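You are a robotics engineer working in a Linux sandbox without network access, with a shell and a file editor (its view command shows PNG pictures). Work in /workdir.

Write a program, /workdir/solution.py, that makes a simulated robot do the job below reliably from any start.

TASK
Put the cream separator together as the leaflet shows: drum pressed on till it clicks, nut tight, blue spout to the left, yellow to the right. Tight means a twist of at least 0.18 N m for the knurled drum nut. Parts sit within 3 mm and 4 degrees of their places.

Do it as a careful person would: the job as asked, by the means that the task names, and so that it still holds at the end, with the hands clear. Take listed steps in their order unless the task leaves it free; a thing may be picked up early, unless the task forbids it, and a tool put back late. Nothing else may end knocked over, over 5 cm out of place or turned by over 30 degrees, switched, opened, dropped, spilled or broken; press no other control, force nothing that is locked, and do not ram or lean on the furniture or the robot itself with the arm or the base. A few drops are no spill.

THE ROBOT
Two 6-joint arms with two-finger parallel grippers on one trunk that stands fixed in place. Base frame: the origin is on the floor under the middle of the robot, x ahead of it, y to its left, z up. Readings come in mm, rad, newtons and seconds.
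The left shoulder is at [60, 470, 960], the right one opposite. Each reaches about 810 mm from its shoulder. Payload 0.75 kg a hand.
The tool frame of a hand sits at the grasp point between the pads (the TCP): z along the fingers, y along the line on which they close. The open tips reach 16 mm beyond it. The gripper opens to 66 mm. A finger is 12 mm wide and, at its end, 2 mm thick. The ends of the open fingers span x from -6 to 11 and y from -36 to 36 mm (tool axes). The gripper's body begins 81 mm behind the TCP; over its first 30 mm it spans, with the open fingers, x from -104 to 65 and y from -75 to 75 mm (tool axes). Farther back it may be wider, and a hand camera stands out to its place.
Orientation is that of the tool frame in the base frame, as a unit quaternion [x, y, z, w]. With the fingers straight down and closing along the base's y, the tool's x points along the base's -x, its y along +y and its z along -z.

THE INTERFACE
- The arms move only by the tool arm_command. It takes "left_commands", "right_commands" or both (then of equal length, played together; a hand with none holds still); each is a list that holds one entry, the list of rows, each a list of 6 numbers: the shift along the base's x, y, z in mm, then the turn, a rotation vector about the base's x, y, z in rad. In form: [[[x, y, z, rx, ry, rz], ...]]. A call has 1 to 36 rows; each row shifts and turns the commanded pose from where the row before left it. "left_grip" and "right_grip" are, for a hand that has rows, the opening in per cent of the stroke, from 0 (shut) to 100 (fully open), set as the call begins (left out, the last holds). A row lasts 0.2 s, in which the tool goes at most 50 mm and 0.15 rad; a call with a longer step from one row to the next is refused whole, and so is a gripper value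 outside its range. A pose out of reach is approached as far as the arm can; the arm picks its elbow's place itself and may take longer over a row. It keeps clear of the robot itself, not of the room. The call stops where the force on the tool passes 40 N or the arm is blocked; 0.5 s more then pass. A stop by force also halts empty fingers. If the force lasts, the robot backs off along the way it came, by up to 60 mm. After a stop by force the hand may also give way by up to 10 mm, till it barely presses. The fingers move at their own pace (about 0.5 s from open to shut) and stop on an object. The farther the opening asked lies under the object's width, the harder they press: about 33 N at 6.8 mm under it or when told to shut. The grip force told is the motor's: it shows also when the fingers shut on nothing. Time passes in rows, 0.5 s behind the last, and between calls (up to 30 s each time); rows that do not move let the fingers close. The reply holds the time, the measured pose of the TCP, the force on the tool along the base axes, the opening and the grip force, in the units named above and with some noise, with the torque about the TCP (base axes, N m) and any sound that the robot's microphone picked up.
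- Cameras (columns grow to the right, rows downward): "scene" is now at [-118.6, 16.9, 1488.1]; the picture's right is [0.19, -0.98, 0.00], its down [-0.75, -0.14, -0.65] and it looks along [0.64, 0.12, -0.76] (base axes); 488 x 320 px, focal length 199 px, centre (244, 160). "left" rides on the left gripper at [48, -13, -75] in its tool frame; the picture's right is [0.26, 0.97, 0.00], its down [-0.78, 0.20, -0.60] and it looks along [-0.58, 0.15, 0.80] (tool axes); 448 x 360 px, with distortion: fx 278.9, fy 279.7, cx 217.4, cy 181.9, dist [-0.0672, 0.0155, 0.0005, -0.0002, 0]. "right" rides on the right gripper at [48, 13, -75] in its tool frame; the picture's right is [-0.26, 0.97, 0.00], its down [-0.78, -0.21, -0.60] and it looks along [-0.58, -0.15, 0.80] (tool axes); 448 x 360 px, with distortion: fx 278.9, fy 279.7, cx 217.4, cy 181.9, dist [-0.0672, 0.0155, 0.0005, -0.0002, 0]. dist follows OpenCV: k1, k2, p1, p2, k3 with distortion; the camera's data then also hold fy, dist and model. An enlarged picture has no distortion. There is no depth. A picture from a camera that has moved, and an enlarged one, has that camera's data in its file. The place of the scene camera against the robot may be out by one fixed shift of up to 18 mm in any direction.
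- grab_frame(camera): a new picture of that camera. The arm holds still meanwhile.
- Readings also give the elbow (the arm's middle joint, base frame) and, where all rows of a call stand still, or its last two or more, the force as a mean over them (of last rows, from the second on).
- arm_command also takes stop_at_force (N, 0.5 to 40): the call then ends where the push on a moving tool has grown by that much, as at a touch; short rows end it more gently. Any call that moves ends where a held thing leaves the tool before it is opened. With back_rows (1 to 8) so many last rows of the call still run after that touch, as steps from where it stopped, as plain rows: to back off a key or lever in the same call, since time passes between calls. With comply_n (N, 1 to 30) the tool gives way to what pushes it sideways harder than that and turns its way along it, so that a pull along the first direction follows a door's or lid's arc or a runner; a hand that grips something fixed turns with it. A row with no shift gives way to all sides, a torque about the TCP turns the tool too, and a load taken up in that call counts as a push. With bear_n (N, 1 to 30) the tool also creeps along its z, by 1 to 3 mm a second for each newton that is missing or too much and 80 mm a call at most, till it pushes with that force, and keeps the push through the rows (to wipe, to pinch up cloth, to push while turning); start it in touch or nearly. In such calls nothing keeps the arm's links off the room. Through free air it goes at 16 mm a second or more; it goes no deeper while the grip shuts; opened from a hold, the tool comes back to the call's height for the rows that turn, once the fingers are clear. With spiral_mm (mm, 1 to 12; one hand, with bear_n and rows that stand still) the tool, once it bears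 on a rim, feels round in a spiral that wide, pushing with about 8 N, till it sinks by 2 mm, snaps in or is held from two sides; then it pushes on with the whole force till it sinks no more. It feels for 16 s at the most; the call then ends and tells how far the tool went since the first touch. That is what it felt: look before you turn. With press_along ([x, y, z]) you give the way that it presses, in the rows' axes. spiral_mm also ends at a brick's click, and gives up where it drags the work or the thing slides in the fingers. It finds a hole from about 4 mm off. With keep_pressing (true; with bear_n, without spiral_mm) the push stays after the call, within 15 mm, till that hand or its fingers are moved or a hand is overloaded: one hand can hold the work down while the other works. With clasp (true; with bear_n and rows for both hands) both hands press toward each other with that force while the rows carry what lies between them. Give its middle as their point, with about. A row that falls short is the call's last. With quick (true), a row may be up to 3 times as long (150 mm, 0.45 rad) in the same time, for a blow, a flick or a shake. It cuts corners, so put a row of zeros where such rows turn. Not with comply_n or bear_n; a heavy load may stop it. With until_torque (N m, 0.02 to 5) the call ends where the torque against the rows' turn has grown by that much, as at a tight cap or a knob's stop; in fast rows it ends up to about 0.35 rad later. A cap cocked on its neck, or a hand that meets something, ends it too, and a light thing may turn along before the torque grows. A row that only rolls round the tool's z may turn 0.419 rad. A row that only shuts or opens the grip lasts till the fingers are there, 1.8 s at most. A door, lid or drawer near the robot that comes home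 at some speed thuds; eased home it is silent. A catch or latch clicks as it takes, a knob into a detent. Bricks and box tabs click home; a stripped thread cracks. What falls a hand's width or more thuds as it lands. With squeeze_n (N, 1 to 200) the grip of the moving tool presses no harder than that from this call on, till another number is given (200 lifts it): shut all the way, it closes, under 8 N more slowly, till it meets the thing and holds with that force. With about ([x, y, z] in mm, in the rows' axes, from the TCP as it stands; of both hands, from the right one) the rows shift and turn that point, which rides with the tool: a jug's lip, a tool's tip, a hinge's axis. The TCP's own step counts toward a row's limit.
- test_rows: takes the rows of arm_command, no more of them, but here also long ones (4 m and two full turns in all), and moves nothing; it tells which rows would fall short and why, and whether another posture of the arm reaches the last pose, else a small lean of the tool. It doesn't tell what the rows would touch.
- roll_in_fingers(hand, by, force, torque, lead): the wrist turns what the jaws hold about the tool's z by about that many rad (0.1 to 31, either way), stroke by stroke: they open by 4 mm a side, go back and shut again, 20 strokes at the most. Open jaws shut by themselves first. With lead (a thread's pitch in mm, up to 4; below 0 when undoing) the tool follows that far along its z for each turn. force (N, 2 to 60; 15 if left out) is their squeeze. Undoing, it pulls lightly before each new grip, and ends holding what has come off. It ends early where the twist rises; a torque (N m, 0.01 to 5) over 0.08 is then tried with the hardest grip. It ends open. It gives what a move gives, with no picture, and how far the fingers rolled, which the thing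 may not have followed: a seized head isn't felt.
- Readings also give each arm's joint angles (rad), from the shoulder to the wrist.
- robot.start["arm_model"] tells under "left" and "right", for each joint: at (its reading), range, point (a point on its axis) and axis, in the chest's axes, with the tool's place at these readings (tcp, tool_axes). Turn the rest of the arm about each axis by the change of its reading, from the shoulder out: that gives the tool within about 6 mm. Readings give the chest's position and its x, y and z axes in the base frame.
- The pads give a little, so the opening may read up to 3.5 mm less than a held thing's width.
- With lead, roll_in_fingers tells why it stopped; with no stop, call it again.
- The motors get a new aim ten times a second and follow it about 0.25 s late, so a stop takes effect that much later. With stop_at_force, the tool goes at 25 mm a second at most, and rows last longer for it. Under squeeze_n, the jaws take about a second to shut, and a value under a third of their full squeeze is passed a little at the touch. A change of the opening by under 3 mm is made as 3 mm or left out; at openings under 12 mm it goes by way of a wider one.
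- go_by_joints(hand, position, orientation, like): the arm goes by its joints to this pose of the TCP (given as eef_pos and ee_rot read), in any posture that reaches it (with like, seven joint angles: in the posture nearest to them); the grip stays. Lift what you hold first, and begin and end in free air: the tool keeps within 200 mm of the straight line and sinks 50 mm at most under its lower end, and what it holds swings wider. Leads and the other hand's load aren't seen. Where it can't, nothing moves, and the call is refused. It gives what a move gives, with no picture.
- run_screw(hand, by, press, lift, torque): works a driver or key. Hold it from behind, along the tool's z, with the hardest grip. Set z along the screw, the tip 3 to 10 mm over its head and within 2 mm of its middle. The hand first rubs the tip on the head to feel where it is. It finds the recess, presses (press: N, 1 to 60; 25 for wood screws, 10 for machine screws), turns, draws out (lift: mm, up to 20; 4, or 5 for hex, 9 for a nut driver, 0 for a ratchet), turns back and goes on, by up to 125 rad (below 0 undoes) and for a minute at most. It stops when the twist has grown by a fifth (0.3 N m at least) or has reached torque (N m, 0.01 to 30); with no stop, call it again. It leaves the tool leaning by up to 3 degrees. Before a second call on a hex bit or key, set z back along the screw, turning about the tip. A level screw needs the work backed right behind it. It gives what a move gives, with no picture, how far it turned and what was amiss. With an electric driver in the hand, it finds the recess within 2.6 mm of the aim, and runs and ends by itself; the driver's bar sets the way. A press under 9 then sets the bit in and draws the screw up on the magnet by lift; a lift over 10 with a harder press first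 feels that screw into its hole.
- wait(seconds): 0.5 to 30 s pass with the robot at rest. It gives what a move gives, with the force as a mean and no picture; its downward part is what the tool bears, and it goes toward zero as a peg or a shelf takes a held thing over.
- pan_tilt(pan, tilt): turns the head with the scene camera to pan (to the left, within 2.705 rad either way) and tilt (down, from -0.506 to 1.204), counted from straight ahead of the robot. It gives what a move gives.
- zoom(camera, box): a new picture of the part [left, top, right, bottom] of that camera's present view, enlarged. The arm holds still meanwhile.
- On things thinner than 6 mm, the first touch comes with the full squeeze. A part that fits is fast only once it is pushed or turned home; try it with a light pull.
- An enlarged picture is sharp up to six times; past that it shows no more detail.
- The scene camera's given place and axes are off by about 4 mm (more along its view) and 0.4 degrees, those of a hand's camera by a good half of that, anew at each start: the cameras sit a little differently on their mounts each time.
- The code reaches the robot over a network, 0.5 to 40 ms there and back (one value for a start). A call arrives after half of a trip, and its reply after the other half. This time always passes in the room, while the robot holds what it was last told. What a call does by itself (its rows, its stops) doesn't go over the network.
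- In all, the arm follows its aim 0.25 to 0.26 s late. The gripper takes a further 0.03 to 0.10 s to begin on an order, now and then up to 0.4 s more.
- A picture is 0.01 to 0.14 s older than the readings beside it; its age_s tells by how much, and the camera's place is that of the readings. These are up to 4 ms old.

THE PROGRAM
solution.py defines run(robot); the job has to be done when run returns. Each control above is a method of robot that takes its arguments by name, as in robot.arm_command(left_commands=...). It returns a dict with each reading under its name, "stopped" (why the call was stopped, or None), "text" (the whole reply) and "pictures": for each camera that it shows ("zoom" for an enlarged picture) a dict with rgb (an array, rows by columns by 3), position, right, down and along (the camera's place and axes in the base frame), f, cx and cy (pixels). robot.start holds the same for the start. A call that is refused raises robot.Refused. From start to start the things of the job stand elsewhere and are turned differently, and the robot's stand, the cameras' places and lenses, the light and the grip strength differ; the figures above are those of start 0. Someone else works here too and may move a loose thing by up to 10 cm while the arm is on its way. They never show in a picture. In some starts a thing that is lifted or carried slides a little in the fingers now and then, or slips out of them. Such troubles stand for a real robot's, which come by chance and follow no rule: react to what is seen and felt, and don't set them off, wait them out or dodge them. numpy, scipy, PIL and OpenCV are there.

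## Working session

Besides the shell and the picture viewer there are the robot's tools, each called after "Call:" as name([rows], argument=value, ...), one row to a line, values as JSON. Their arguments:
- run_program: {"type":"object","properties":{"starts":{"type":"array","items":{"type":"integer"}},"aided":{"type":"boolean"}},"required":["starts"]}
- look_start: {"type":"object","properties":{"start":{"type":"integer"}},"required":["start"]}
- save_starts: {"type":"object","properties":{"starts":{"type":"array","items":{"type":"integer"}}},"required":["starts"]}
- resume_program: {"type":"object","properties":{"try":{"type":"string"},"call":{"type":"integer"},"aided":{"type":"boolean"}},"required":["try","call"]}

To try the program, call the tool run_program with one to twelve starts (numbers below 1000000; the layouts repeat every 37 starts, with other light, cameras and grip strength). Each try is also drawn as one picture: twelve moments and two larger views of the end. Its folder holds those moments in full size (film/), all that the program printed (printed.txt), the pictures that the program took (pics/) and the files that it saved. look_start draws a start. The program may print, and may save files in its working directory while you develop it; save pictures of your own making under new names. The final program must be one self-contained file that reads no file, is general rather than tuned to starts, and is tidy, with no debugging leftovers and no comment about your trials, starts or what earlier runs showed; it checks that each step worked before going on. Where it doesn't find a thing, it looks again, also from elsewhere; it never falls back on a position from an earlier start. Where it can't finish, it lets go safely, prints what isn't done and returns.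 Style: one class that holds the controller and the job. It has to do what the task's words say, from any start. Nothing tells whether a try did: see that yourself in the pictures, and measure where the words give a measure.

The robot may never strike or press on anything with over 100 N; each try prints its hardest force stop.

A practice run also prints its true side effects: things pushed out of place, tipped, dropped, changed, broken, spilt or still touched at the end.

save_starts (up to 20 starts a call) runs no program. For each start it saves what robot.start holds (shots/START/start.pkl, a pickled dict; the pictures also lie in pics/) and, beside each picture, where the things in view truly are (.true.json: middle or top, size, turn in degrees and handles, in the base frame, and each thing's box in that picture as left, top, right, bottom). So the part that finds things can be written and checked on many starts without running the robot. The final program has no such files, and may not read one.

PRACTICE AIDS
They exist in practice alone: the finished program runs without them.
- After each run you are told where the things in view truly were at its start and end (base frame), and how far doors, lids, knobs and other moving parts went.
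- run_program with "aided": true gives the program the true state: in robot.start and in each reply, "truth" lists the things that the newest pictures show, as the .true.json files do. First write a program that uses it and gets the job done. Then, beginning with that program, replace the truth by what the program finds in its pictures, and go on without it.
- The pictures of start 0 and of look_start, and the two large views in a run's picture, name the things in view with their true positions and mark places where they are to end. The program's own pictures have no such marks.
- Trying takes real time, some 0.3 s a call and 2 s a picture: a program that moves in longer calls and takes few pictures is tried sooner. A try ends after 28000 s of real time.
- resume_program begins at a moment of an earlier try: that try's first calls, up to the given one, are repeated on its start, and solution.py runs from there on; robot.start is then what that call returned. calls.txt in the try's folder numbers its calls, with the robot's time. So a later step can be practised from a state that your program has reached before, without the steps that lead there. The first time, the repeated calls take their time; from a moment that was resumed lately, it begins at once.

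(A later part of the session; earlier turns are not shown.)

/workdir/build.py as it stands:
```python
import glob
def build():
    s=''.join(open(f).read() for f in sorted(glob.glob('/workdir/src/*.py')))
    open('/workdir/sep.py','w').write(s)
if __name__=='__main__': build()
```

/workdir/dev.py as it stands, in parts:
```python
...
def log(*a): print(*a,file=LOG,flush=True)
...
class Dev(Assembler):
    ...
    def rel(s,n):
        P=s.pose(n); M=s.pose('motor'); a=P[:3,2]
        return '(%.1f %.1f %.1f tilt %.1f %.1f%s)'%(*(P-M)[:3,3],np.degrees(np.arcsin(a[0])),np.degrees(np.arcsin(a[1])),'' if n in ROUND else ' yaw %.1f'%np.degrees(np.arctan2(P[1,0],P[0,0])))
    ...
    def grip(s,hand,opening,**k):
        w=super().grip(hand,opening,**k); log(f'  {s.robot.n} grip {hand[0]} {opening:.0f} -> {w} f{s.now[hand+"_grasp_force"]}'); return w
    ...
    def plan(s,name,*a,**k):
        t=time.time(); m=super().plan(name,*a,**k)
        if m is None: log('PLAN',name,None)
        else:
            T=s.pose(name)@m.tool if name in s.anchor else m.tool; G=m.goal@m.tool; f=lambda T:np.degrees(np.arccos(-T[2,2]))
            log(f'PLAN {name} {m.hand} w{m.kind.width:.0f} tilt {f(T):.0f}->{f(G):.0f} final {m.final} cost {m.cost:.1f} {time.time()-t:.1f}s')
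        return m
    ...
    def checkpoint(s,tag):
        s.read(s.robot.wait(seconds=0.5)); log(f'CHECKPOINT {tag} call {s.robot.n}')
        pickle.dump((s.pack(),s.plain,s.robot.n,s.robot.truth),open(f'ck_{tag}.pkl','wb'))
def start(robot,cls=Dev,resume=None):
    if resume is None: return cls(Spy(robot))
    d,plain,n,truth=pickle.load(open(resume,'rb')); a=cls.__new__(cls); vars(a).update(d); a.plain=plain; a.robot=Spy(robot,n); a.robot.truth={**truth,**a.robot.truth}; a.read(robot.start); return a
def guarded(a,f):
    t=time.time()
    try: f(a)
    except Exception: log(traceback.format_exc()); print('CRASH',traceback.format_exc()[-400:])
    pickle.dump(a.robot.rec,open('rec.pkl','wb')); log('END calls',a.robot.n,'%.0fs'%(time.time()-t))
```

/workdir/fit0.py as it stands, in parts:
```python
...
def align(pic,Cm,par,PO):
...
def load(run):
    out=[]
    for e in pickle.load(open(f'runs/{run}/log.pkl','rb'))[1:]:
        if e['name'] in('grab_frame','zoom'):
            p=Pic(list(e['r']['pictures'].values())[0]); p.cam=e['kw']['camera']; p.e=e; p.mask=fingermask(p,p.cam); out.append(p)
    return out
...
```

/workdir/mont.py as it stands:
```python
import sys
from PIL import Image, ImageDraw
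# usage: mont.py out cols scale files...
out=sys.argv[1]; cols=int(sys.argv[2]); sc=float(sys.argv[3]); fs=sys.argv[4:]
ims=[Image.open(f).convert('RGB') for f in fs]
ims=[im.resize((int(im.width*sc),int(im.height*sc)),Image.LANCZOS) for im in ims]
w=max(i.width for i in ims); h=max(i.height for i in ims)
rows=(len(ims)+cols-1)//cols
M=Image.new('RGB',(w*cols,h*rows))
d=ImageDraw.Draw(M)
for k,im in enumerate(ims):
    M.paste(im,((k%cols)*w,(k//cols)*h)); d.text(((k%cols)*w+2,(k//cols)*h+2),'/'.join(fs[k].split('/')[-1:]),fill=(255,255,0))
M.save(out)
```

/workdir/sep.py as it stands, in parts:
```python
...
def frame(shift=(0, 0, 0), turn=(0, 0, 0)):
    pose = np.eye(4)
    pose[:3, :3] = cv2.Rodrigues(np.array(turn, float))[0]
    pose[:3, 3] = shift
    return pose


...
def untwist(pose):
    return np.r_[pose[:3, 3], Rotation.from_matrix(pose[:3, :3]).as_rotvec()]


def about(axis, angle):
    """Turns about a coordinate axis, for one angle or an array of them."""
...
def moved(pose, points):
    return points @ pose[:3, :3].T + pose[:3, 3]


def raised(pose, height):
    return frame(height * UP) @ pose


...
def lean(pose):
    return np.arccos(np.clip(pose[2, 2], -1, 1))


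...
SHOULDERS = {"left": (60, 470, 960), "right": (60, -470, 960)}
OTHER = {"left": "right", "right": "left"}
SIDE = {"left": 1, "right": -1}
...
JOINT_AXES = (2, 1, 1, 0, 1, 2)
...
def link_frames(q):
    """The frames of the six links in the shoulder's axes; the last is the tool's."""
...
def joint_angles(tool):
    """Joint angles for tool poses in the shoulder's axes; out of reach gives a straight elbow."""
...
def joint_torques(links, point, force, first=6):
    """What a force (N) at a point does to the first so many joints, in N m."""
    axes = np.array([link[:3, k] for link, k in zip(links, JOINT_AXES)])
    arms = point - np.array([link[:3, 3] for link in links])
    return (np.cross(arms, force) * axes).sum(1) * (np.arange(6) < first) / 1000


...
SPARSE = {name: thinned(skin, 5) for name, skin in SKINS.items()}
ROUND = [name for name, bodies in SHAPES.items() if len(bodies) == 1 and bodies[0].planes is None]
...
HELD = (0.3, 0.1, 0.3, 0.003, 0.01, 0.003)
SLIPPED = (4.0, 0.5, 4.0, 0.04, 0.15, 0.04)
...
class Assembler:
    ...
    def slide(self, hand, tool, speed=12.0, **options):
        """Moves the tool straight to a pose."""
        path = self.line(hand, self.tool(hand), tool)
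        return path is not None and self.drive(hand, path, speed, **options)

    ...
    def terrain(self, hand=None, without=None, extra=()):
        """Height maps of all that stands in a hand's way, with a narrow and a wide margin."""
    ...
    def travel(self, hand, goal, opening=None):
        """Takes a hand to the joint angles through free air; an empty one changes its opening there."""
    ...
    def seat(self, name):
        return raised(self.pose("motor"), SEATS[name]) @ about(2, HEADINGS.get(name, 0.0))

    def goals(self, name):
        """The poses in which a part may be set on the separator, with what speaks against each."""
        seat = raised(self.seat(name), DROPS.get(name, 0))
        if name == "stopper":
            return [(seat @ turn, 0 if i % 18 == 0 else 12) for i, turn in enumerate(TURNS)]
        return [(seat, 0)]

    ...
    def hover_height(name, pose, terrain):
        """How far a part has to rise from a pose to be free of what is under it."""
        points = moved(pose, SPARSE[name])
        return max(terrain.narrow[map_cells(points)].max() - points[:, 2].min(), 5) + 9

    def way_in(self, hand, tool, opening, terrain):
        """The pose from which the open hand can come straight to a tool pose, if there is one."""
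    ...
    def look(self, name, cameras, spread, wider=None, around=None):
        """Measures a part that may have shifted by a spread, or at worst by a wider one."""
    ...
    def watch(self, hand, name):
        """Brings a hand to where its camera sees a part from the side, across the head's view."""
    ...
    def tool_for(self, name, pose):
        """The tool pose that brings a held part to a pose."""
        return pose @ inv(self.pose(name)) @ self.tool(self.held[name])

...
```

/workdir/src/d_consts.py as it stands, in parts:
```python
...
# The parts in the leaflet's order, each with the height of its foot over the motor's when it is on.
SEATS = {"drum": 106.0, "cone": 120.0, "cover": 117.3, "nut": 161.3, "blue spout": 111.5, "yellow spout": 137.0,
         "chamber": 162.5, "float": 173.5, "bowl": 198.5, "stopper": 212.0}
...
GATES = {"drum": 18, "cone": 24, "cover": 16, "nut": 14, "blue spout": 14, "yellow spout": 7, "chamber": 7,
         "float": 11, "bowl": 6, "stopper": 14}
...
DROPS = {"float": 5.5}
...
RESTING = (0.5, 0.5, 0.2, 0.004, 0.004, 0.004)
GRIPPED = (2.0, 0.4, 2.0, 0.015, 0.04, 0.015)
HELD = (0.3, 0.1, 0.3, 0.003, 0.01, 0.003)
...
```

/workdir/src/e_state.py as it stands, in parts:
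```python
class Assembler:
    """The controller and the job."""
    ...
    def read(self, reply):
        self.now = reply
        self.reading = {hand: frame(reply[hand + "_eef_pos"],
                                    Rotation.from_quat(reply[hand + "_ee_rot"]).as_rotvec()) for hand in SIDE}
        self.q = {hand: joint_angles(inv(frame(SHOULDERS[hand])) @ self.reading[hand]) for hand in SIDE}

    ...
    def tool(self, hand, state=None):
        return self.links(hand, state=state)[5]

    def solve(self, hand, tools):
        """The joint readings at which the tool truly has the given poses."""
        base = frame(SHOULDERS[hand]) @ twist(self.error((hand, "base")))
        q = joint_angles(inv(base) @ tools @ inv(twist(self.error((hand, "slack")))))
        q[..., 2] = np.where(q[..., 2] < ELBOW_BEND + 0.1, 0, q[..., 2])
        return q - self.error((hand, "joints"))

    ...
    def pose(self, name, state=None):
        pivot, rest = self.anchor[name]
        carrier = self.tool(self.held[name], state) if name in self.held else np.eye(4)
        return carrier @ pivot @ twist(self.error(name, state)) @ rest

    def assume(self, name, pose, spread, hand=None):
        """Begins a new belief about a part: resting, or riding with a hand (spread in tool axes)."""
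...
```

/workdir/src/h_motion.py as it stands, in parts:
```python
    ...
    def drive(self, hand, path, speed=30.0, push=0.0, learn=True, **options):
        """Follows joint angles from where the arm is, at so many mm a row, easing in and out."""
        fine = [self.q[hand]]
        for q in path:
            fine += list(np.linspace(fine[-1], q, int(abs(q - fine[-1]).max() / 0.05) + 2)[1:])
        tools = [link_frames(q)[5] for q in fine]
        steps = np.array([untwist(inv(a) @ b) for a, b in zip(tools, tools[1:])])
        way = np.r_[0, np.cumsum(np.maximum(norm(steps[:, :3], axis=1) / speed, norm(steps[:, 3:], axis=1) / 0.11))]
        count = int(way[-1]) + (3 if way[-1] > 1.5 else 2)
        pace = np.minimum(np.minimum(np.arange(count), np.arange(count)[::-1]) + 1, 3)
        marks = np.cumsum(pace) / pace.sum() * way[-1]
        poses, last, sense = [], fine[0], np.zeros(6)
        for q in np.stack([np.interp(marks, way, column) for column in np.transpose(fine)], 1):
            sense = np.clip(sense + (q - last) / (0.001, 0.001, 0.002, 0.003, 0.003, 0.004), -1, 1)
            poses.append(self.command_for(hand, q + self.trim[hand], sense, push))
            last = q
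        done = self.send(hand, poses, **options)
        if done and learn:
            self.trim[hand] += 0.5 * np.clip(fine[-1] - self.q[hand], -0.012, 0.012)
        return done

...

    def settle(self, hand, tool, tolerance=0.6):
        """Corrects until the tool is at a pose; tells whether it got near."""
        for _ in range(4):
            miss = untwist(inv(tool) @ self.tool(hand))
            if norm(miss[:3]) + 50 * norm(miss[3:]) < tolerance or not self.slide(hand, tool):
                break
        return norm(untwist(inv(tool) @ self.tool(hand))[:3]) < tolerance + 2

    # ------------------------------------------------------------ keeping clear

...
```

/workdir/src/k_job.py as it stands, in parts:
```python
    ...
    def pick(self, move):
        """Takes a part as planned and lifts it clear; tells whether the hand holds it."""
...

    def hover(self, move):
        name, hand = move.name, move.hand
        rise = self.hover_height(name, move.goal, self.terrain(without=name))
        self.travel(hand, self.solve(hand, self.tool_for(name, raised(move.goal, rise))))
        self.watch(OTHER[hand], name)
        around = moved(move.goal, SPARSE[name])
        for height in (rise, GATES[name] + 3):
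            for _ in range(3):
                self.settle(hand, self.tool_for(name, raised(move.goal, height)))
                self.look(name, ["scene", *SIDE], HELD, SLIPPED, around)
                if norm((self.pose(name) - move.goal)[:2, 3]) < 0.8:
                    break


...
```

Call:
resume_program(try="014_start0", call=83)

```text
start 0: the program ran to its end; ended at 258 s after 73 calls; force stops 0; side effects: sep drum is still touched; picture: runs/017_start0/film.png
truly, at the start (base frame, mm): dividing cone middle [400.0, -12.0, 775.0], turned -90.0 degrees; drum cover middle [411.0, -130.0, 780.0], turned 51.0 degrees; skim milk spout middle [605.0, -215.0, 774.0], turned 0.0 degrees; cream spout middle [401.0, -286.0, 774.0], turned 107.0 degrees; float chamber middle [420.0, 197.0, 779.0], turned -90.0 degrees; milk float middle [408.0, 403.0, 769.0], turned 18.0 degrees; separator bowl middle [580.0, 323.0, 800.0], turned -90.0 degrees; milk stopper middle [695.0, 107.0, 802.0], turned -122.0 degrees; separator drum middle [400.0, 75.0, 792.0], turned -90.0 degrees; knurled drum nut middle [490.0, -100.0, 764.0], turned -90.0 degrees; separator motor middle [565.0, 25.0, 820.0], turned -90.0 degrees; dairy board middle [515.0, 25.0, 764.0], turned -90.0 degrees
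truly, at the end (base frame, mm): dividing cone middle [400.0, -12.0, 775.0], turned -90.0 degrees; drum cover middle [411.0, -130.0, 780.0], turned 51.0 degrees; skim milk spout middle [605.0, -215.0, 774.0], turned 0.0 degrees; cream spout middle [401.0, -286.0, 774.0], turned 107.0 degrees; float chamber middle [420.0, 197.0, 779.0], turned -90.0 degrees; milk float middle [408.0, 403.0, 769.0], turned 18.0 degrees; separator bowl middle [580.0, 323.0, 800.0], turned -90.0 degrees; milk stopper middle [695.0, 107.0, 802.0], turned -122.0 degrees; separator drum middle [563.0, 25.0, 957.0], turned -11.0 degrees; knurled drum nut middle [490.0, -100.0, 764.0], turned -90.0 degrees; separator motor middle [565.0, 25.0, 820.0], turned -90.0 degrees; dairy board middle [515.0, 25.0, 764.0], turned -90.0 degrees; cream separator leaflet middle [839.0, -266.0, 883.0], turned -96.0 degrees
```

```bash
cd /workdir; cat runs/017_start0/log.txt | cut -c1-200 | head -60
```

```text
  84 drive l 6 miss [-0.2 0.7 -1.0|0.4 0.1 -0.4] F [-5  4 -4] w12.9 
q [-0.74  0.78  0.75  0.06  0.97 -0.02]
plain mean [ -1.3   1.3 -26.4  35.   34.6   2.   -1.   31.2  11.1   4.3   7.1  -2.9] 
      sd [ 0.6  1.5  5.5  5.8  5.   2.3  1.8  6.3 18.5  2.2 11.2  3.2]
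zeros mean [ -1.    0.7 -30.1  38.4  36.2   0.1  -1.5  37.3  10.6   4.7   4.8  -1.3] 
      sd [0.7 0.7 3.9 3.8 2.9 3.1 1.1 2.6 9.1 3.3 6.5 4.1]
small mean [ -1.5   0.5 -27.1  34.4  34.2   1.3  -2.1  32.6  11.2   4.4   5.   -3.6] 
      sd [0.7 1.  4.7 4.5 4.9 3.8 1.7 6.8 5.3 3.1 4.2 4.6]
force mean [ -1.1   0.3 -30.5  37.6  40.    0.1  -1.3  40.8   4.7   1.4   9.5  -0.9] 
      sd [ 0.9  0.9  5.1  5.2  6.7  4.3  1.4  6.3 10.3  4.1  6.7  5.5]
joints mean [ -0.6   0.3 -29.4  35.3  38.3  -1.9  -0.1  40.4   2.6  -1.4   9.    2.8] 
      sd [0.9 0.8 3.6 3.9 4.6 2.7 2.2 5.1 4.2 3.4 4.  5. ]
dither mean [ -1.2   1.3 -27.4  31.5  34.4   0.5   0.1  28.6  19.9   0.4  -1.8  -0.6] 
      sd [ 0.4  1.4  4.   4.5  4.1  1.7  1.4  7.5 10.9  1.4  5.7  2.5]
dither2 mean [ -1.1   1.1 -28.2  31.6  36.1   2.7  -0.3  30.8  17.8   1.3  -0.4  -3.8] 
      sd [0.6 0.9 1.9 3.5 3.2 1.8 1.6 2.7 7.  2.6 4.8 3.8]
same mean [ -1.2  -0.7 -28.8  34.3  37.4  -2.1  -2.3  41.5  -0.2   0.7   9.8   1.2] 
      sd [0.7 1.4 2.2 3.3 3.7 2.8 1.6 4.1 6.9 3.1 5.7 4.1]
END calls 156 136s
```

```bash
cd /workdir; cat > tq.py <<'E'
import pickle,numpy as np,sys
from sep import *
np.set_printoptions(precision=2,suppress=True,linewidth=220,floatmode='fixed',sign=' ')
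d=pickle.load(open('runs/014_start0/ck_hover.pkl','rb'))[0]
J=lambda r:np.array(r['left_joint angles'])[[0,1,3,4,5,6]]*[-1,1,1,-1,1,-1]
S=inv(frame(SHOULDERS['left']))
for run in ('015','016','017'):
  rec=pickle.load(open(f'runs/{run}_start0/rec.pkl','rb')); aim=d['aim']['left'].copy(); X=[];Y=[]
  for n,k,kw,r in rec:
    if 'left_commands' in kw:
        for row in kw['left_commands'][0]: aim[:3,3]+=row[:3]; aim[:3,:3]=frame(turn=row[3:])[:3,:3]@aim[:3,:3]
    if k=='go_by_joints': aim=frame(kw['position'],Rotation.from_quat(kw['orientation']).as_rotvec())
    q=J(r); L=link_frames(q); qc=joint_angles(S@aim); axes=np.array([l[:3,a] for l,a in zip(L,JOINT_AXES)])
    tau=joint_torques(L,L[5][:3,3],np.array(r['left_contact_force']))+axes@np.array(r['left_moment'])
    X.append(1000*(q-qc)); Y.append(tau)
  X=np.array(X);Y=np.array(Y); print(run)
  for j in range(6):
    c=np.polyfit(Y[:,j],X[:,j],1); print('  j',j,'mrad/Nm %.1f off %.1f'%tuple(c),'resid %.1f'%np.std(X[:,j]-np.polyval(c,Y[:,j])),'sd x %.1f'%X[:,j].std(),'tau range %.2f %.2f'%(Y[:,j].min(),Y[:,j].max()))
for x,y in zip(X[-8:],Y[-8:]): print(x.round(0),y)
E
python tq.py
```

```text
015
  j 0 mrad/Nm 0.7 off -2.2 resid 2.1 sd x 2.1 tau range -1.32 0.90
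  j 1 mrad/Nm 2.3 off 29.5 resid 7.1 sd x 7.3 tau range -0.81 3.19
  j 2 mrad/Nm 1.2 off 11.4 resid 8.0 sd x 8.2 tau range -2.34 3.29
  j 3 mrad/Nm 6.3 off 6.2 resid 2.3 sd x 2.3 tau range -0.34 0.22
  j 4 mrad/Nm 2.5 off 7.2 resid 5.0 sd x 5.6 tau range -2.10 2.29
  j 5 mrad/Nm 0.9 off -5.4 resid 1.5 sd x 1.5 tau range -0.10 0.09
016
  j 0 mrad/Nm 0.8 off 0.2 resid 2.2 sd x 2.2 tau range -0.56 0.62
  j 1 mrad/Nm 1.3 off 35.6 resid 2.6 sd x 2.8 tau range 0.04 3.19
  j 2 mrad/Nm 1.0 off 12.7 resid 5.1 sd x 5.3 tau range -1.90 2.39
  j 3 mrad/Nm 8.6 off 1.7 resid 3.1 sd x 3.2 tau range -0.22 0.22
  j 4 mrad/Nm 4.0 off 6.6 resid 4.6 sd x 5.7 tau range -1.94 1.14
  j 5 mrad/Nm 16.2 off 0.7 resid 3.2 sd x 3.2 tau range -0.10 0.10
017
  j 0 mrad/Nm 1.2 off -0.8 resid 2.1 sd x 2.1 tau range -1.20 0.78
  j 1 mrad/Nm -4.2 off 37.0 resid 7.5 sd x 8.5 tau range -0.69 2.78
  j 2 mrad/Nm 4.1 off 13.6 resid 12.5 sd x 14.2 tau range -2.22 3.18
  j 3 mrad/Nm 9.4 off 1.6 resid 3.7 sd x 3.8 tau range -0.27 0.24
  j 4 mrad/Nm -1.7 off 4.2 resid 8.1 sd x 8.4 tau range -2.28 2.51
  j 5 mrad/Nm 42.7 off -1.2 resid 4.3 sd x 4.6 tau range -0.06 0.07
[-4.00 42.00 -7.00  1.00 10.00  3.00] [ 0.20  0.29 -1.43  0.10 -1.59  0.07]
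[ 2.00 42.00  9.00  1.00 10.00 -3.00] [ 0.49  0.27 -1.94  0.13 -2.06  0.03]
[-5.00 42.00 -2.00  1.00  7.00 -4.00] [-0.33  0.27 -1.29 -0.09 -1.42 -0.02]
[ -0.00  48.00 -21.00   0.00  24.00   4.00] [-0.19 -0.50 -1.81 -0.01 -1.62  0.03]
[-0.00 46.00 -3.00 -7.00 12.00  8.00] [ 0.08  0.50 -1.66  0.05 -1.90  0.01]
[-2.00 37.00 12.00  0.00  3.00  3.00] [-0.49  0.66 -1.43 -0.10 -1.70  0.01]
[-2.00 37.00  5.00 -2.00  7.00  4.00] [-0.30  0.54 -1.42 -0.03 -1.68  0.03]
[-2.00 37.00  4.00  1.00 12.00  3.00] [-0.49  0.22 -1.52 -0.10 -1.63  0.03]
```

```bash
cd /workdir; cat > solution.py <<'E'
import sys; sys.path.insert(0,'/workdir')
from dev import *
def job(a):
    h='left'; a.slide(h,raised(a.tool(h),45)); S=frame(SHOULDERS[h]); base=a.aim[h].copy(); qc=joint_angles(inv(S)@base)
    send=lambda P,**k:Assembler.send(a,h,P,**k)
    J=lambda r:np.array(r['left_joint angles'])[[0,1,3,4,5,6]]*[-1,1,1,-1,1,-1]
    def show(t):
        r=a.now; q=J(r); L=link_frames(q); axes=np.array([l[:3,k] for l,k in zip(L,JOINT_AXES)])
        tau=joint_torques(L,L[5][:3,3],np.array(r['left_contact_force']))+axes@np.array(r['left_moment'])
        log(t,' '.join('%4.0f'%x for x in 1000*(q-qc)),'|',' '.join('%5.2f'%x for x in tau),'|',(a.reading[h]-base)[:3,3].round(1))
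    for k in range(5): a.read(a.robot.wait(seconds=.5)); show('wait')
    for k in range(7): send([base]); show('zero')
    for k in range(7): send([raised(base,.02*(k%2==0))]); show('tiny')
    for k in range(5): send([base]*12); show('zero12')
    for k in range(7): send([raised(base,1),base]); show('1mm ')
def run(robot): guarded(start(robot,resume='/workdir/runs/014_start0/ck_hover.pkl'),job)
E
```

```text
(no output)
```

Call:
resume_program(try="014_start0", call=83)

```text
start 0: the program ran to its end; ended at 137 s after 32 calls; force stops 0; side effects: sep drum is still touched; picture: runs/018_start0/film.png
truly, at the start (base frame, mm): dividing cone middle [400.0, -12.0, 775.0], turned -90.0 degrees; drum cover middle [411.0, -130.0, 780.0], turned 51.0 degrees; skim milk spout middle [605.0, -215.0, 774.0], turned 0.0 degrees; cream spout middle [401.0, -286.0, 774.0], turned 107.0 degrees; float chamber middle [420.0, 197.0, 779.0], turned -90.0 degrees; milk float middle [408.0, 403.0, 769.0], turned 18.0 degrees; separator bowl middle [580.0, 323.0, 800.0], turned -90.0 degrees; milk stopper middle [695.0, 107.0, 802.0], turned -122.0 degrees; separator drum middle [400.0, 75.0, 792.0], turned -90.0 degrees; knurled drum nut middle [490.0, -100.0, 764.0], turned -90.0 degrees; separator motor middle [565.0, 25.0, 820.0], turned -90.0 degrees; dairy board middle [515.0, 25.0, 764.0], turned -90.0 degrees
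truly, at the end (base frame, mm): dividing cone middle [400.0, -12.0, 775.0], turned -90.0 degrees; drum cover middle [411.0, -130.0, 780.0], turned 51.0 degrees; skim milk spout middle [605.0, -215.0, 774.0], turned 0.0 degrees; cream spout middle [401.0, -286.0, 774.0], turned 107.0 degrees; float chamber middle [420.0, 197.0, 779.0], turned -90.0 degrees; milk float middle [408.0, 403.0, 769.0], turned 18.0 degrees; separator bowl middle [580.0, 323.0, 800.0], turned -90.0 degrees; milk stopper middle [695.0, 107.0, 802.0], turned -122.0 degrees; separator drum middle [564.0, 24.0, 967.0], turned -11.0 degrees; knurled drum nut middle [490.0, -100.0, 764.0], turned -90.0 degrees; separator motor middle [565.0, 25.0, 820.0], turned -90.0 degrees; dairy board middle [515.0, 25.0, 764.0], turned -90.0 degrees; cream separator leaflet middle [839.0, -266.0, 883.0], turned -96.0 degrees
```

```bash
cd /workdir; cat runs/018_start0/log.txt | cut -c1-200 | head -60
```

```text
  84 drive l 6 miss [-0.3 0.3 -0.2|0.1 0.1 -0.4] F [-6  5 -4] w12.9 
wait    1   30   20    3    5   -2 |  0.40  2.19  2.38  0.02  1.38 -0.02 | [ -1.    2.5 -29.6]
wait    1   30   18    3    5   -2 |  0.54  2.48  2.50  0.08  1.38 -0.01 | [ -0.7   2.5 -29.3]
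wait    1   30   18    3    7   -2 |  0.11  2.05  2.02 -0.05  1.09 -0.04 | [ -0.6   2.4 -28.9]
wait    1   30   17    5    7   -2 |  0.35  2.10  1.96  0.00  1.00 -0.02 | [ -0.8   2.3 -28.5]
wait    1   30   17    5    7   -2 |  0.55  1.81  1.82  0.10  0.98  0.00 | [ -0.7   2.2 -28.3]
zero    1   30   17    5    7   -2 |  0.05  2.16  2.09 -0.07  1.10 -0.03 | [ -0.7   2.2 -28.1]
zero    1   30   17    5    7   -2 |  0.04  1.66  1.58 -0.08  0.82 -0.03 | [ -0.8   2.3 -27.9]
zero    1   30   15    5    7   -2 |  0.06  2.19  2.01 -0.08  1.01 -0.03 | [ -0.7   2.2 -27.7]
zero    1   30   15    5    7   -2 |  0.00  1.67  1.50 -0.07  0.73 -0.01 | [ -0.7   2.2 -27.6]
zero    1   30   15    5    7   -2 | -0.33  2.07  1.60 -0.13  0.66  0.01 | [ -0.7   2.2 -27.4]
zero    1   30   15    5    7   -2 | -0.24  2.15  1.83 -0.16  0.85 -0.01 | [ -0.9   2.  -27.4]
zero    1   30   15    5    7   -2 |  0.39  2.22  1.86  0.04  0.86  0.00 | [ -0.8   1.9 -27.2]
tiny    1   30   15    5    7   -2 | -0.33  1.30  1.20 -0.13  0.60 -0.02 | [ -0.8   1.9 -27.1]
tiny    1   30   13    5    7   -2 | -0.21  1.78  1.62 -0.11  0.82 -0.01 | [ -0.8   1.9 -27. ]
tiny    1   30   13    5    7   -2 | -0.06  1.61  1.26 -0.09  0.54 -0.01 | [ -0.6   2.2 -26.7]
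tiny    1   30   13    5    7   -2 |  0.36  1.46  1.30  0.01  0.65 -0.04 | [ -0.6   2.2 -26.6]
tiny    1   30   13    5    7   -2 |  0.31  1.93  1.49  0.00  0.62 -0.03 | [ -0.5   2.1 -26.5]
tiny    1   30   13    5    7   -2 | -0.23  1.31  0.92 -0.10  0.33 -0.04 | [ -0.5   2.1 -26.4]
tiny    1   30   13    5    7   -2 |  0.04  1.05  0.81 -0.00  0.32  0.01 | [ -0.5   2.1 -26.3]
zero12    1   30   12    5    7   -2 |  0.26  1.10  0.86  0.00  0.37 -0.04 | [ -0.5   1.9 -26.1]
zero12    1   30   12    5    7   -2 | -0.05  1.36  1.03 -0.03  0.41  0.00 | [ -0.5   1.8 -25.8]
zero12    1   30   12    5    7   -2 |  0.09  1.65  0.97 -0.00  0.21 -0.01 | [ -0.5   1.8 -25.6]
zero12    1   30   12    5    7   -2 | -0.24  1.77  1.28 -0.08  0.48  0.00 | [ -0.3   1.9 -25.1]
zero12    1   30   12    5    7   -2 |  0.30  1.40  0.91  0.02  0.29 -0.02 | [ -0.2   1.9 -24.9]
1mm     1   28   12    5    7   -2 |  0.05  0.22 -0.64  0.02 -0.72 -0.00 | [ -0.3   1.9 -24.9]
1mm     1   28   20    5    2   -2 |  0.28  0.20 -1.44  0.08 -1.50  0.03 | [ -0.8   2.1 -28.1]
1mm     1   28   20    5    2   -2 | -0.01  1.82  1.34 -0.05  0.49  0.00 | [ -0.8   2.1 -28.1]
1mm    -1   28   17    6    7   -2 |  0.43  0.90  0.53  0.05  0.17 -0.04 | [ -1.    2.3 -27.3]
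1mm    -1   28   17    6    7   -2 | -0.03  1.85  1.51 -0.04  0.69  0.01 | [ -1.    2.2 -27.1]
1mm    -1   28   17    6    7   -2 |  0.44  1.75  1.45  0.10  0.70  0.03 | [ -1.    2.2 -26.9]
1mm    -1   28   17    6    4   -2 | -0.13  0.91  0.05 -0.04 -0.35 -0.00 | [ -0.6   2.1 -26.3]
END calls 115 36s
```

```bash
cd /workdir; python - <<'E'
p='/workdir/src/h_motion.py'; s=open(p).read()
s=s.replace("self.trim[hand] += 0.5 * np.clip","self.trim[hand] += 0.3 * np.clip")
old=s[s.index("    def settle("):s.index("    # ------------------------------------------------------------ keeping clear")]
new='''    def settle(self, hand, tool, sideways=0.8, upright=2.0):
        """Corrects until the tool is at a pose, within so many mm; tells whether it got near."""
        def miss():
            now = self.tool(hand)
            return norm(np.r_[(now - tool)[:3, 3] / (sideways, sideways, upright), untwist(inv(tool) @ now)[3:] / 0.02])

        for tolerance in (1, 1, 1, 1.2, 1.4, 1.7):
            if miss() < tolerance or not self.slide(hand, tool):
                break
        return miss() < 3

'''
s=s.replace(old,new); open(p,'w').write(s)
E
python build.py
cat > solution.py <<'E'
import sys; sys.path.insert(0,'/workdir')
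from dev import *
def job(a):
    h='left'; n='drum'; G=a.seat(n)@about(2,untwist(a.pose(n))[5]); T=a.tool_for(n,G)
    a.slide(h,raised(T,10),6.0,learn=False); log(a.rel(n)); a.look(n,['scene',*SIDE],HELD,SLIPPED)
    for push in (1,3,6,10,15,20,25,30):
        a.slide(h,T,6.0,push=push,learn=False); log('PUSH',push,a.rel(n),a.now['left_moment']); a.look(n,['scene',*SIDE],HELD,SLIPPED)
    a.slide(h,a.tool(h),learn=False); a.look(n,['scene',*SIDE],HELD,SLIPPED); a.checkpoint('pressed')
def run(robot): guarded(start(robot,resume='/workdir/runs/014_start0/ck_hover.pkl'),job)
E
```

```text
(no output)
```

Call:
resume_program(try="014_start0", call=83, aided=true)

```text
start 0: the program ran to its end; ended at 114 s after 41 calls; force stops 0; side effects: sep drum is still touched; picture: runs/019_start0/film.png
truly, at the start (base frame, mm): dividing cone middle [400.0, -12.0, 775.0], turned -90.0 degrees; drum cover middle [411.0, -130.0, 780.0], turned 51.0 degrees; skim milk spout middle [605.0, -215.0, 774.0], turned 0.0 degrees; cream spout middle [401.0, -286.0, 774.0], turned 107.0 degrees; float chamber middle [420.0, 197.0, 779.0], turned -90.0 degrees; milk float middle [408.0, 403.0, 769.0], turned 18.0 degrees; separator bowl middle [580.0, 323.0, 800.0], turned -90.0 degrees; milk stopper middle [695.0, 107.0, 802.0], turned -122.0 degrees; separator drum middle [400.0, 75.0, 792.0], turned -90.0 degrees; knurled drum nut middle [490.0, -100.0, 764.0], turned -90.0 degrees; separator motor middle [565.0, 25.0, 820.0], turned -90.0 degrees; dairy board middle [515.0, 25.0, 764.0], turned -90.0 degrees
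truly, at the end (base frame, mm): dividing cone middle [400.0, -12.0, 775.0], turned -90.0 degrees; drum cover middle [411.0, -130.0, 780.0], turned 51.0 degrees; skim milk spout middle [605.0, -215.0, 774.0], turned 0.0 degrees; cream spout middle [401.0, -286.0, 774.0], turned 107.0 degrees; float chamber middle [420.0, 197.0, 779.0], turned -90.0 degrees; milk float middle [408.0, 403.0, 769.0], turned 18.0 degrees; separator bowl middle [580.0, 323.0, 800.0], turned -90.0 degrees; milk stopper middle [695.0, 107.0, 802.0], turned -122.0 degrees; separator drum middle [565.0, 25.0, 899.0], turned -10.0 degrees; knurled drum nut middle [490.0, -100.0, 764.0], turned -90.0 degrees; separator motor middle [565.0, 25.0, 820.0], turned -90.0 degrees; dairy board middle [515.0, 25.0, 764.0], turned -90.0 degrees; cream separator leaflet middle [839.0, -266.0, 883.0], turned -96.0 degrees
```

```bash
cd /workdir; cat runs/019_start0/log.txt | cut -c1-200 | head -70
```

```text
  84 drive l 2 miss [0.5 -0.0 2.3|-0.1 -0.1 -0.1] F [ 0 -1  1] w12.9 {'learn': False}
(0.6 -0.1 118.3 tilt -0.1 0.1)
 0087 match drum q0.61 S:dru76/66 L:dru69/161 R:mot50,cha33,sto36,dru51/210 (0.5 -0.2 118.5 tilt 0.0 0.0) err[ 0.5 -0.2  0. ] tt0
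  88 drive l 2 miss [0.2 0.5 1.6|-0.1 -0.3 0.1] F [ 3 -2  1] w12.9 {'push': 1, 'learn': False}
PUSH 1 (0.2 0.5 107.8 tilt -0.2 0.0) [0.07, 0.11, -0.08]
 0091 match drum q0.56 S:dru77/61 L:dru63/162 R:mot46,cha39,sto34,dru45/208 (0.6 0.2 107.9 tilt -0.5 0.5) err[0.4 0.5 0.4] tt1
  92 drive l 1 miss [0.3 0.7 1.4|-0.2 -0.3 0.1] F [ 2 -2  5] w12.9 {'push': 3, 'learn': False}
PUSH 3 (0.6 0.0 107.8 tilt -0.4 0.6) [0.13, 0.15, 0.01]
 0095 match drum q0.62 S:dru75/61 L:dru73/160 R:mot45,cha44,sto34,dru49/209 (0.6 0.0 107.8 tilt -0.4 0.6) err[0.3 0.4 0.3] tt1
  96 drive l 1 miss [0.5 0.7 1.2|-0.2 -0.2 -0.3] F [0 1 8] w12.9 {'push': 6, 'learn': False}
PUSH 6 (0.6 -0.1 107.5 tilt -0.3 0.7) [-0.03, -0.05, 0.02]
 0099 match drum q0.63 S:dru76/63 L:dru74/159 R:mot44,sto33,dru52/207 (0.3 0.1 107.6 tilt -0.2 0.5) err[0.1 0.4 0.1] tt0
  100 drive l 1 miss [0.1 0.4 1.3|-0.1 -0.3 -0.3] F [ 2 -1  7] w12.9 {'push': 10, 'learn': False}
PUSH 10 (0.1 0.1 107.7 tilt -0.3 0.3) [-0.18, -0.16, -0.06]
 0103 match drum q0.65 S:dru75/62 L:dru73/159 R:mot48,sto30,dru56/206 (0.2 0.1 107.6 tilt -0.4 0.4) err[-0.   0.3  0.1] tt0
  104 drive l 1 miss [0.2 0.5 1.2|-0.1 -0.2 0.1] F [ 2 -1 11] w12.9 {'push': 15, 'learn': False}
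PUSH 15 (0.3 0.1 107.6 tilt -0.4 0.5) [-0.06, -0.13, -0.06]
 0107 match drum q0.65 S:dru76/62 L:dru75/159 R:mot46,sto25,dru54/206 (0.3 0.1 107.6 tilt -0.4 0.5) err[0.  0.4 0.1] tt0
  108 drive l 1 miss [0.3 0.4 1.1|0.0 -0.1 0.1] F [-1  1 14] w12.9 {'push': 20, 'learn': False}
PUSH 20 (0.2 0.1 107.5 tilt -0.3 0.3) [-0.19, -0.25, 0.0]
 0111 match drum q0.65 S:dru77/61 L:dru73/159 R:mot43,sto26,dru55/205 (0.3 0.1 107.5 tilt -0.3 0.4) err[0.1 0.4 0. ] tt0
  112 drive l 1 miss [0.3 0.6 0.9|0.0 -0.1 0.1] F [ 1  0 17] w12.9 {'push': 25, 'learn': False}
PUSH 25 (0.2 0.3 107.3 tilt -0.3 0.4) [-0.13, -0.19, 0.04]
 0115 match drum q0.63 S:dru77/61 L:dru68/157 R:mot42,sto30,dru56/204 (0.3 0.1 107.4 tilt -0.4 0.6) err[0.1 0.5 0.9] tt0
   !116 arm_command None heard: snap
  116 drive l 1 miss [0.4 0.5 0.1|0.1 -0.0 0.1] F [-1  1 18] w12.9 {'push': 30, 'learn': False}
PUSH 30 (0.4 0.0 106.6 tilt -0.3 0.6) [-0.27, -0.3, 0.0]
 0119 match drum q0.66 S:dru78/62 L:dru70/160 R:mot47,sto28,dru59/205 (0.5 -0.0 106.6 tilt -0.5 0.6) err[0.3 0.4 0.1] tt0
  120 drive l 1 miss [-0.2 -0.1 0.2|0.0 -0.0 -0.1] F [-3  2 -6] w12.9 {'learn': False}
 0123 match drum q0.67 S:dru79/62 L:dru74/162 R:mot46,sto28,dru57/205 (0.5 0.0 106.7 tilt -0.4 0.5) err[0.2 0.3 0.2] tt0
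CHECKPOINT pressed call 124
END calls 124 46s
```

```bash
cd /workdir; python - <<'E'
import pickle
rec=pickle.load(open('runs/019_start0/rec.pkl','rb'))
r=[e[3] for e in rec if e[0]==116][0]; print([k for k in r if not k.startswith(('left','right'))], r.get('heard'))
p='/workdir/src/k_job.py'; s=open(p).read()
s=s[:s.index("    def hover(self")]+'''    def align(self, move, height, near):
        """Brings the held part over its goal, by sight; tells whether it is still in the hand."""
        name, hand = move.name, move.hand
        for _ in range(3):
            self.settle(hand, self.tool_for(name, raised(move.goal, height)), near, 2.5)
            if not self.look(name, ["scene", *SIDE], HELD, SLIPPED, moved(move.goal, SPARSE[name])):
                return False
            if norm((self.pose(name) - move.goal)[:2, 3]) < near + 0.3 and lean(inv(move.goal) @ self.pose(name)) < 0.03:
                break
        return True

    def bring(self, move):
        name, hand = move.name, move.hand
        rise = self.hover_height(name, move.goal, self.terrain(without=name))
        self.travel(hand, self.solve(hand, self.tool_for(name, raised(move.goal, rise))))
        self.watch(OTHER[hand], name)
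        self.align(move, rise, 2.0)
        self.align(move, GATES[name] + 5, 0.8)

    def lower(self, move, push=3):
        name, hand = move.name, move.hand
        self.slide(hand, self.tool_for(name, move.goal), 5.0, push=push, learn=False)
        self.look(name, ["scene", *SIDE], HELD, SLIPPED)

    def press(self, move):
        """Pushes the held part down, harder and harder, until it clicks."""
        for push in range(12, 60, 6):
            self.slide(move.hand, self.tool_for(move.name, move.goal), push=push, learn=False)
            if "snap" in self.now["text"] or "click" in self.now["text"]:
                return True
            if self.now["stopped"] or self.now[move.hand + "_contact_force"][2] > 33:
                break
        return False

    def release(self, move):
        """Lets go of a part and draws the hand back."""
        name, hand = move.name, move.hand
        self.slide(hand, self.tool(hand), learn=False)
        pose = self.pose(name)
        self.grip(hand, move.kind.opening)
        self.assume(name, raised(pose, -DROPS.get(name, 0)), RELEASED if name in ROUND else (*RELEASED[:5], 0.02))
        outside = self.way_in(hand, self.tool(hand), move.kind.opening, self.terrain())
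        self.slide(hand, raised(self.tool(hand), 35) if outside is None else outside)


def run(robot):
    Assembler(robot).run()
'''
open(p,'w').write(s)
p='/workdir/src/d_consts.py'; s=open(p).read()
s=s.replace('GRIPPED = (','RELEASED = (1.0, 1.0, 2.0, 0.02, 0.02, 0.0)\nGRIPPED = (').replace('"drum": 106.0','"drum": 106.5')
open(p,'w').write(s)
E
python build.py
cat > solution.py <<'E'
import sys; sys.path.insert(0,'/workdir')
from dev import *
def job(a):
    a.release(a.move); a.look('drum',['scene',*SIDE],RESTING); a.seated.append('drum'); a.checkpoint('drum')
    for n in ('cone','cover','nut'):
        m=a.plan(n,a.goals(n)); a.move=m
        if not a.pick(m): log('PICK FAILED'); return
        a.bring(m); a.checkpoint(n+'_over')
        a.lower(m,2); a.lower(m,7)
        if n=='nut': a.checkpoint('nut_on'); return
        a.release(m); a.look(n,['scene',*SIDE],RESTING); a.checkpoint(n)
def run(robot): guarded(start(robot,resume='/workdir/runs/019_start0/ck_pressed.pkl'),job)
E
cat > lg.sh <<'E'
#!/bin/bash
# condensed log: lg.sh RUN [extra grep -v]
f=$(ls -d /workdir/runs/$1* | head -1)/log.txt
grep -v -E "^  [0-9]+ drive . [0-9]+ miss.*[0-9] $" $f | cut -c1-${2:-200}
E
chmod +x lg.sh
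```

```text
['stopped', 'text', 't', 'chest position', 'chest axes', 'head pan, tilt', 'heard'] snap
```

Call:
resume_program(try="019_start0", call=124, aided=true)

```text
start 0: the program ran to its end; ended at 238 s after 122 calls; force stops 0; side effects: sep nut is still touched; picture: runs/020_start0/film.png
truly, at the start (base frame, mm): dividing cone middle [400.0, -12.0, 775.0], turned -90.0 degrees; drum cover middle [411.0, -130.0, 780.0], turned 51.0 degrees; skim milk spout middle [605.0, -215.0, 774.0], turned 0.0 degrees; cream spout middle [401.0, -286.0, 774.0], turned 107.0 degrees; float chamber middle [420.0, 197.0, 779.0], turned -90.0 degrees; milk float middle [408.0, 403.0, 769.0], turned 18.0 degrees; separator bowl middle [580.0, 323.0, 800.0], turned -90.0 degrees; milk stopper middle [695.0, 107.0, 802.0], turned -122.0 degrees; separator drum middle [400.0, 75.0, 792.0], turned -90.0 degrees; knurled drum nut middle [490.0, -100.0, 764.0], turned -90.0 degrees; separator motor middle [565.0, 25.0, 820.0], turned -90.0 degrees; dairy board middle [515.0, 25.0, 764.0], turned -90.0 degrees
truly, at the end (base frame, mm): drum cover middle [564.0, 25.0, 898.0], turned 70.0 degrees; skim milk spout middle [605.0, -215.0, 774.0], turned 0.0 degrees; cream spout middle [401.0, -286.0, 774.0], turned 107.0 degrees; float chamber middle [420.0, 197.0, 779.0], turned -90.0 degrees; milk float middle [408.0, 403.0, 769.0], turned 18.0 degrees; separator bowl middle [580.0, 323.0, 800.0], turned -90.0 degrees; milk stopper middle [695.0, 107.0, 802.0], turned -122.0 degrees; separator drum middle [565.0, 25.0, 899.0], turned -10.0 degrees; knurled drum nut middle [565.0, 25.0, 937.0], turned -22.0 degrees; separator motor middle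 [565.0, 25.0, 820.0], turned -90.0 degrees; dairy board middle [515.0, 25.0, 764.0], turned -90.0 degrees; cream separator leaflet middle [839.0, -266.0, 883.0], turned -96.0 degrees
```

```bash
cd /workdir; ./lg.sh 020
```

```text
  125 drive l 1 miss [-0.0 0.0 0.0|0.0 -0.0 -0.0] F [ 0  1 -6] w12.9 {'learn': False}
  126 grip l 34 -> 33.8 f0.0
 0130 match drum q0.57 S:sto42,dru71/102 L:dru61/239 R:mot46,sto31,dru49/290 (0.6 -0.0 106.7 tilt -0.1 0.1) err[0.5 0.1 0.2] tt0
CHECKPOINT drum call 131
PLAN cone left w22 tilt 37->38 final True cost 1.4 0.1s
  133 grip l 40 -> 39.9 f0.1
 0135 match cone q0.90 L:con91/207 (-165.1 -36.7 0.2 tilt 0.2 0.1) err[-0.1  0.3  0.2] tt0
 0137 match cone q0.88 L:con88/217 (-165.1 -36.7 0.2 tilt 0.2 0.1) err[-0.   0.3  0.2] tt0
 0139 match cone q0.89 L:con89/233 (-165.0 -36.7 0.2 tilt 0.1 0.1) err[-0.   0.3  0.2] tt0
  142 grip l 0 -> 18.2 f33.3
 0144 match cone q0.54 L:con55/157 (-167.8 -37.7 15.9 tilt 2.5 0.8) err[-1.1  0.6  0.9] tt0
 0144b match cone q0.58 L:con59/157 (-168.0 -37.5 16.0 tilt 2.9 0.9) err[-1.1  0.8  1. ] tt0
 0149 match cone q0.42 S:con47/30 L:dru41,con37/101 R:mot48,flo18,sto9,dru40,con46/98 (-0.4 0.7 185.2 tilt 0.5 0.1) err[ 0.7 -1.2  0.2] tt3
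 0149b match cone q0.45 S:con51/31 L:dru47,con44/101 R:mot48,flo16,sto23,dru39,con45/98 (-0.7 0.5 185.1 tilt 1.0 0.3) err[ 0.6 -1.4  0.1] tt3
 0154 match cone q0.45 S:con53/23 L:con44/128 R:mot48,con45/109 (0.4 0.1 149.9 tilt 0.0 0.3) err[ 0.4 -0.8 -0.1] tt3
 0154b match cone q0.47 S:con46/23 L:con50/126 R:mot49,con45/109 (0.2 -0.1 150.1 tilt 0.3 0.6) err[ 0.3 -1.   0.1] tt3
CHECKPOINT cone_over call 155
  156 drive l 4 miss [0.3 -0.2 4.3|-0.1 -0.2 0.2] F [ 0 -1  5] w20.5 {'push': 2, 'learn': False}
 0159 match cone q0.39 S:con66/20 L:mot48,dru49,con23/131 R:sto0,con54/104 (0.5 -0.2 123.9 tilt -0.3 -0.0) err[ 0.4 -0.2 -0.1] tt3
 0159b match cone q0.82 S:con77/19 L:mot48,con89/148 R:mot50,sto0,con73/99 (1.3 1.1 123.9 tilt -2.3 -2.0) err[ 0.6  0.5 -0.1] tt3
  160 drive l 2 miss [0.0 0.2 2.1|0.0 -0.2 0.0] F [-2  1  7] w20.5 {'push': 7, 'learn': False}
 0163 match cone q0.80 S:con64/24 L:mot49,con87/146 R:sto0,con73/100 (0.2 0.4 122.2 tilt -0.3 -0.2) err[0.1 0.3 0.2] tt0
  164 drive l 1 miss [0.3 -0.2 2.4|0.0 -0.0 -0.1] F [ 4 -2  0] w20.5 {'learn': False}
  165 grip l 40 -> 40.3 f0.0
 0169 match cone q0.75 S:sto37,con68/49 L:con83/177 R:mot50,con67/142 (1.1 -0.2 122.2 tilt 0.2 -0.0) err[ 1.2 -0.2  0.2] tt0
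CHECKPOINT cone call 170
PLAN cover left w35 tilt 37->37 final True cost 0.9 0.2s
  172 grip l 53 -> 53.6 f0.0
 0174 match cover q0.76 L:yel24,cov76/285 (-154.6 -155.2 0.3 tilt 0.0 0.1) err[-0.6 -0.1  0.3] tt0
 0176 match cover q0.83 L:yel21,cov84/316 (-154.7 -155.1 0.4 tilt -0.0 0.2) err[-0.7 -0.   0.4] tt0
 0178 match cover q0.82 L:yel23,blu48,cov82/331 (-155.0 -154.8 0.5 tilt 0.0 0.3) err[-1.   0.3  0.5] tt0
  180 grip l 0 -> 33.8 f33.2
 0182 match cover q0.86 L:yel5,blu46,cov86/279 (-156.3 -154.1 10.6 tilt 0.2 0.3) err[-1.2  0.   0.6] tt0
 0187 match cover q0.69 S:cov86/74 L:cov73/193 R:sto50,cov59/189 (-0.2 0.5 186.4 tilt -0.0 -0.1) err[ 0.8 -0.6  0.4] tt0
 0192 match cover q0.74 S:sto49,cov84/61 L:cov72/245 R:sto45,cov73/200 (0.2 -0.6 138.0 tilt 0.2 -0.1) err[ 0.3  0.4 -0. ] tt0
CHECKPOINT cover_over call 193
  194 drive l 3 miss [0.1 0.0 1.2|0.3 0.1 -0.2] F [ 2 -2  4] w33.8 {'push': 2, 'learn': False}
 0197 match cover q0.68 S:cov55/59 L:mot50,dru39,cov70/259 R:sto48,cov69/181 (-0.2 0.4 118.3 tilt -0.0 -0.4) err[0.8 0.3 0.3] tt0
  198 drive l 1 miss [0.1 0.3 0.7|0.0 0.1 -0.1] F [-2 -1  9] w33.8 {'push': 7, 'learn': False}
 0201 match cover q0.69 S:cov58/59 L:dru42,cov71/254 R:sto48,cov71/175 (-0.1 0.3 118.2 tilt -0.1 -0.1) err[0.9 0.3 0.2] tt0
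  202 drive l 1 miss [-0.0 -0.0 0.2|-0.0 0.0 -0.0] F [-3  3 -1] w33.8 {'learn': False}
  203 grip l 53 -> 52.8 f0.1
 0207 match cover q0.68 S:cov67/91 L:dru43,cov70/294 R:sto50,cov66/239 (-0.0 0.3 118.4 tilt -0.4 -0.1) err[0.8 0.2 0.4] tt0
CHECKPOINT cover call 208
PLAN nut right w29 tilt 45->45 final True cost 2.0 0.2s
  210 grip r 46 -> 46.0 f0.0
 0212 match nut q0.81 R:nut82/163 (-75.5 -125.0 0.1 tilt 0.1 -0.1) err[-0.5 -0.   0.1] tt0
 0214 match nut q0.86 R:nut86/181 (-75.6 -125.3 0.1 tilt 0.1 -0.0) err[-0.6 -0.3  0.1] tt0
 0216 match nut q0.85 R:nut85/193 (-75.8 -125.2 0.1 tilt 0.1 -0.0) err[-0.7 -0.2  0.1] tt0
  221 grip r 0 -> 27.7 f33.3
 0223 match nut q0.89 R:nut90/161 (-77.7 -127.4 13.1 tilt 0.4 -0.2) err[-1.6  0.5  1.1] tt0
  225 grip l 66 -> 65.7 f0.0
 0229 match nut q0.79 S: L:yel17,blu46,dru43,nut65/52 R:mot48,dru42,nut85/150 (-0.1 -1.0 185.2 tilt -0.5 0.0) err[0.8 0.  0.2] tt0
 0236 match nut q0.81 S: L:yel13,blu39,nut65/48 R:mot47,dru43,nut86/156 (-0.4 -0.9 179.2 tilt -0.1 0.3) err[0.6 0.1 0.2] tt0
CHECKPOINT nut_over call 237
  238 drive r 3 miss [0.5 0.5 11.3|0.2 -0.8 0.1] F [-5 -5 12] w27.7 {'push': 2, 'learn': False}
 0241 match nut q0.77 S:dru46,cov50 L:mot41,yel23,blu46,dru48,cov29,nut64/47 R:dru45,nut81/165 (0.8 0.4 172.6 tilt -0.1 0.2) err[ 0.8 -0.6 -0.4] tt0
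  242 drive r 2 miss [-0.2 -0.1 10.7|-0.0 -0.1 -0.3] F [-7 -7 14] w27.7 {'push': 7, 'learn': False}
 0245 match nut q0.80 S: L:yel16,nut74/46 R:dru40,cov39,nut82/162 (-0.0 -0.1 172.5 tilt 0.1 0.1) err[-0.  -0.1 -0.5] tt0
CHECKPOINT nut_on call 246
END calls 246 147s
```

```bash
cd /workdir/runs/020_start0/ov; python ../../../mont.py /workdir/v/a.png 3 0.55 0139_left.jpg 0144b_left.jpg 0154b_right.jpg 0245_right.jpg 0245_left.jpg 0245_scene.jpg
```

```text
(no output)
```

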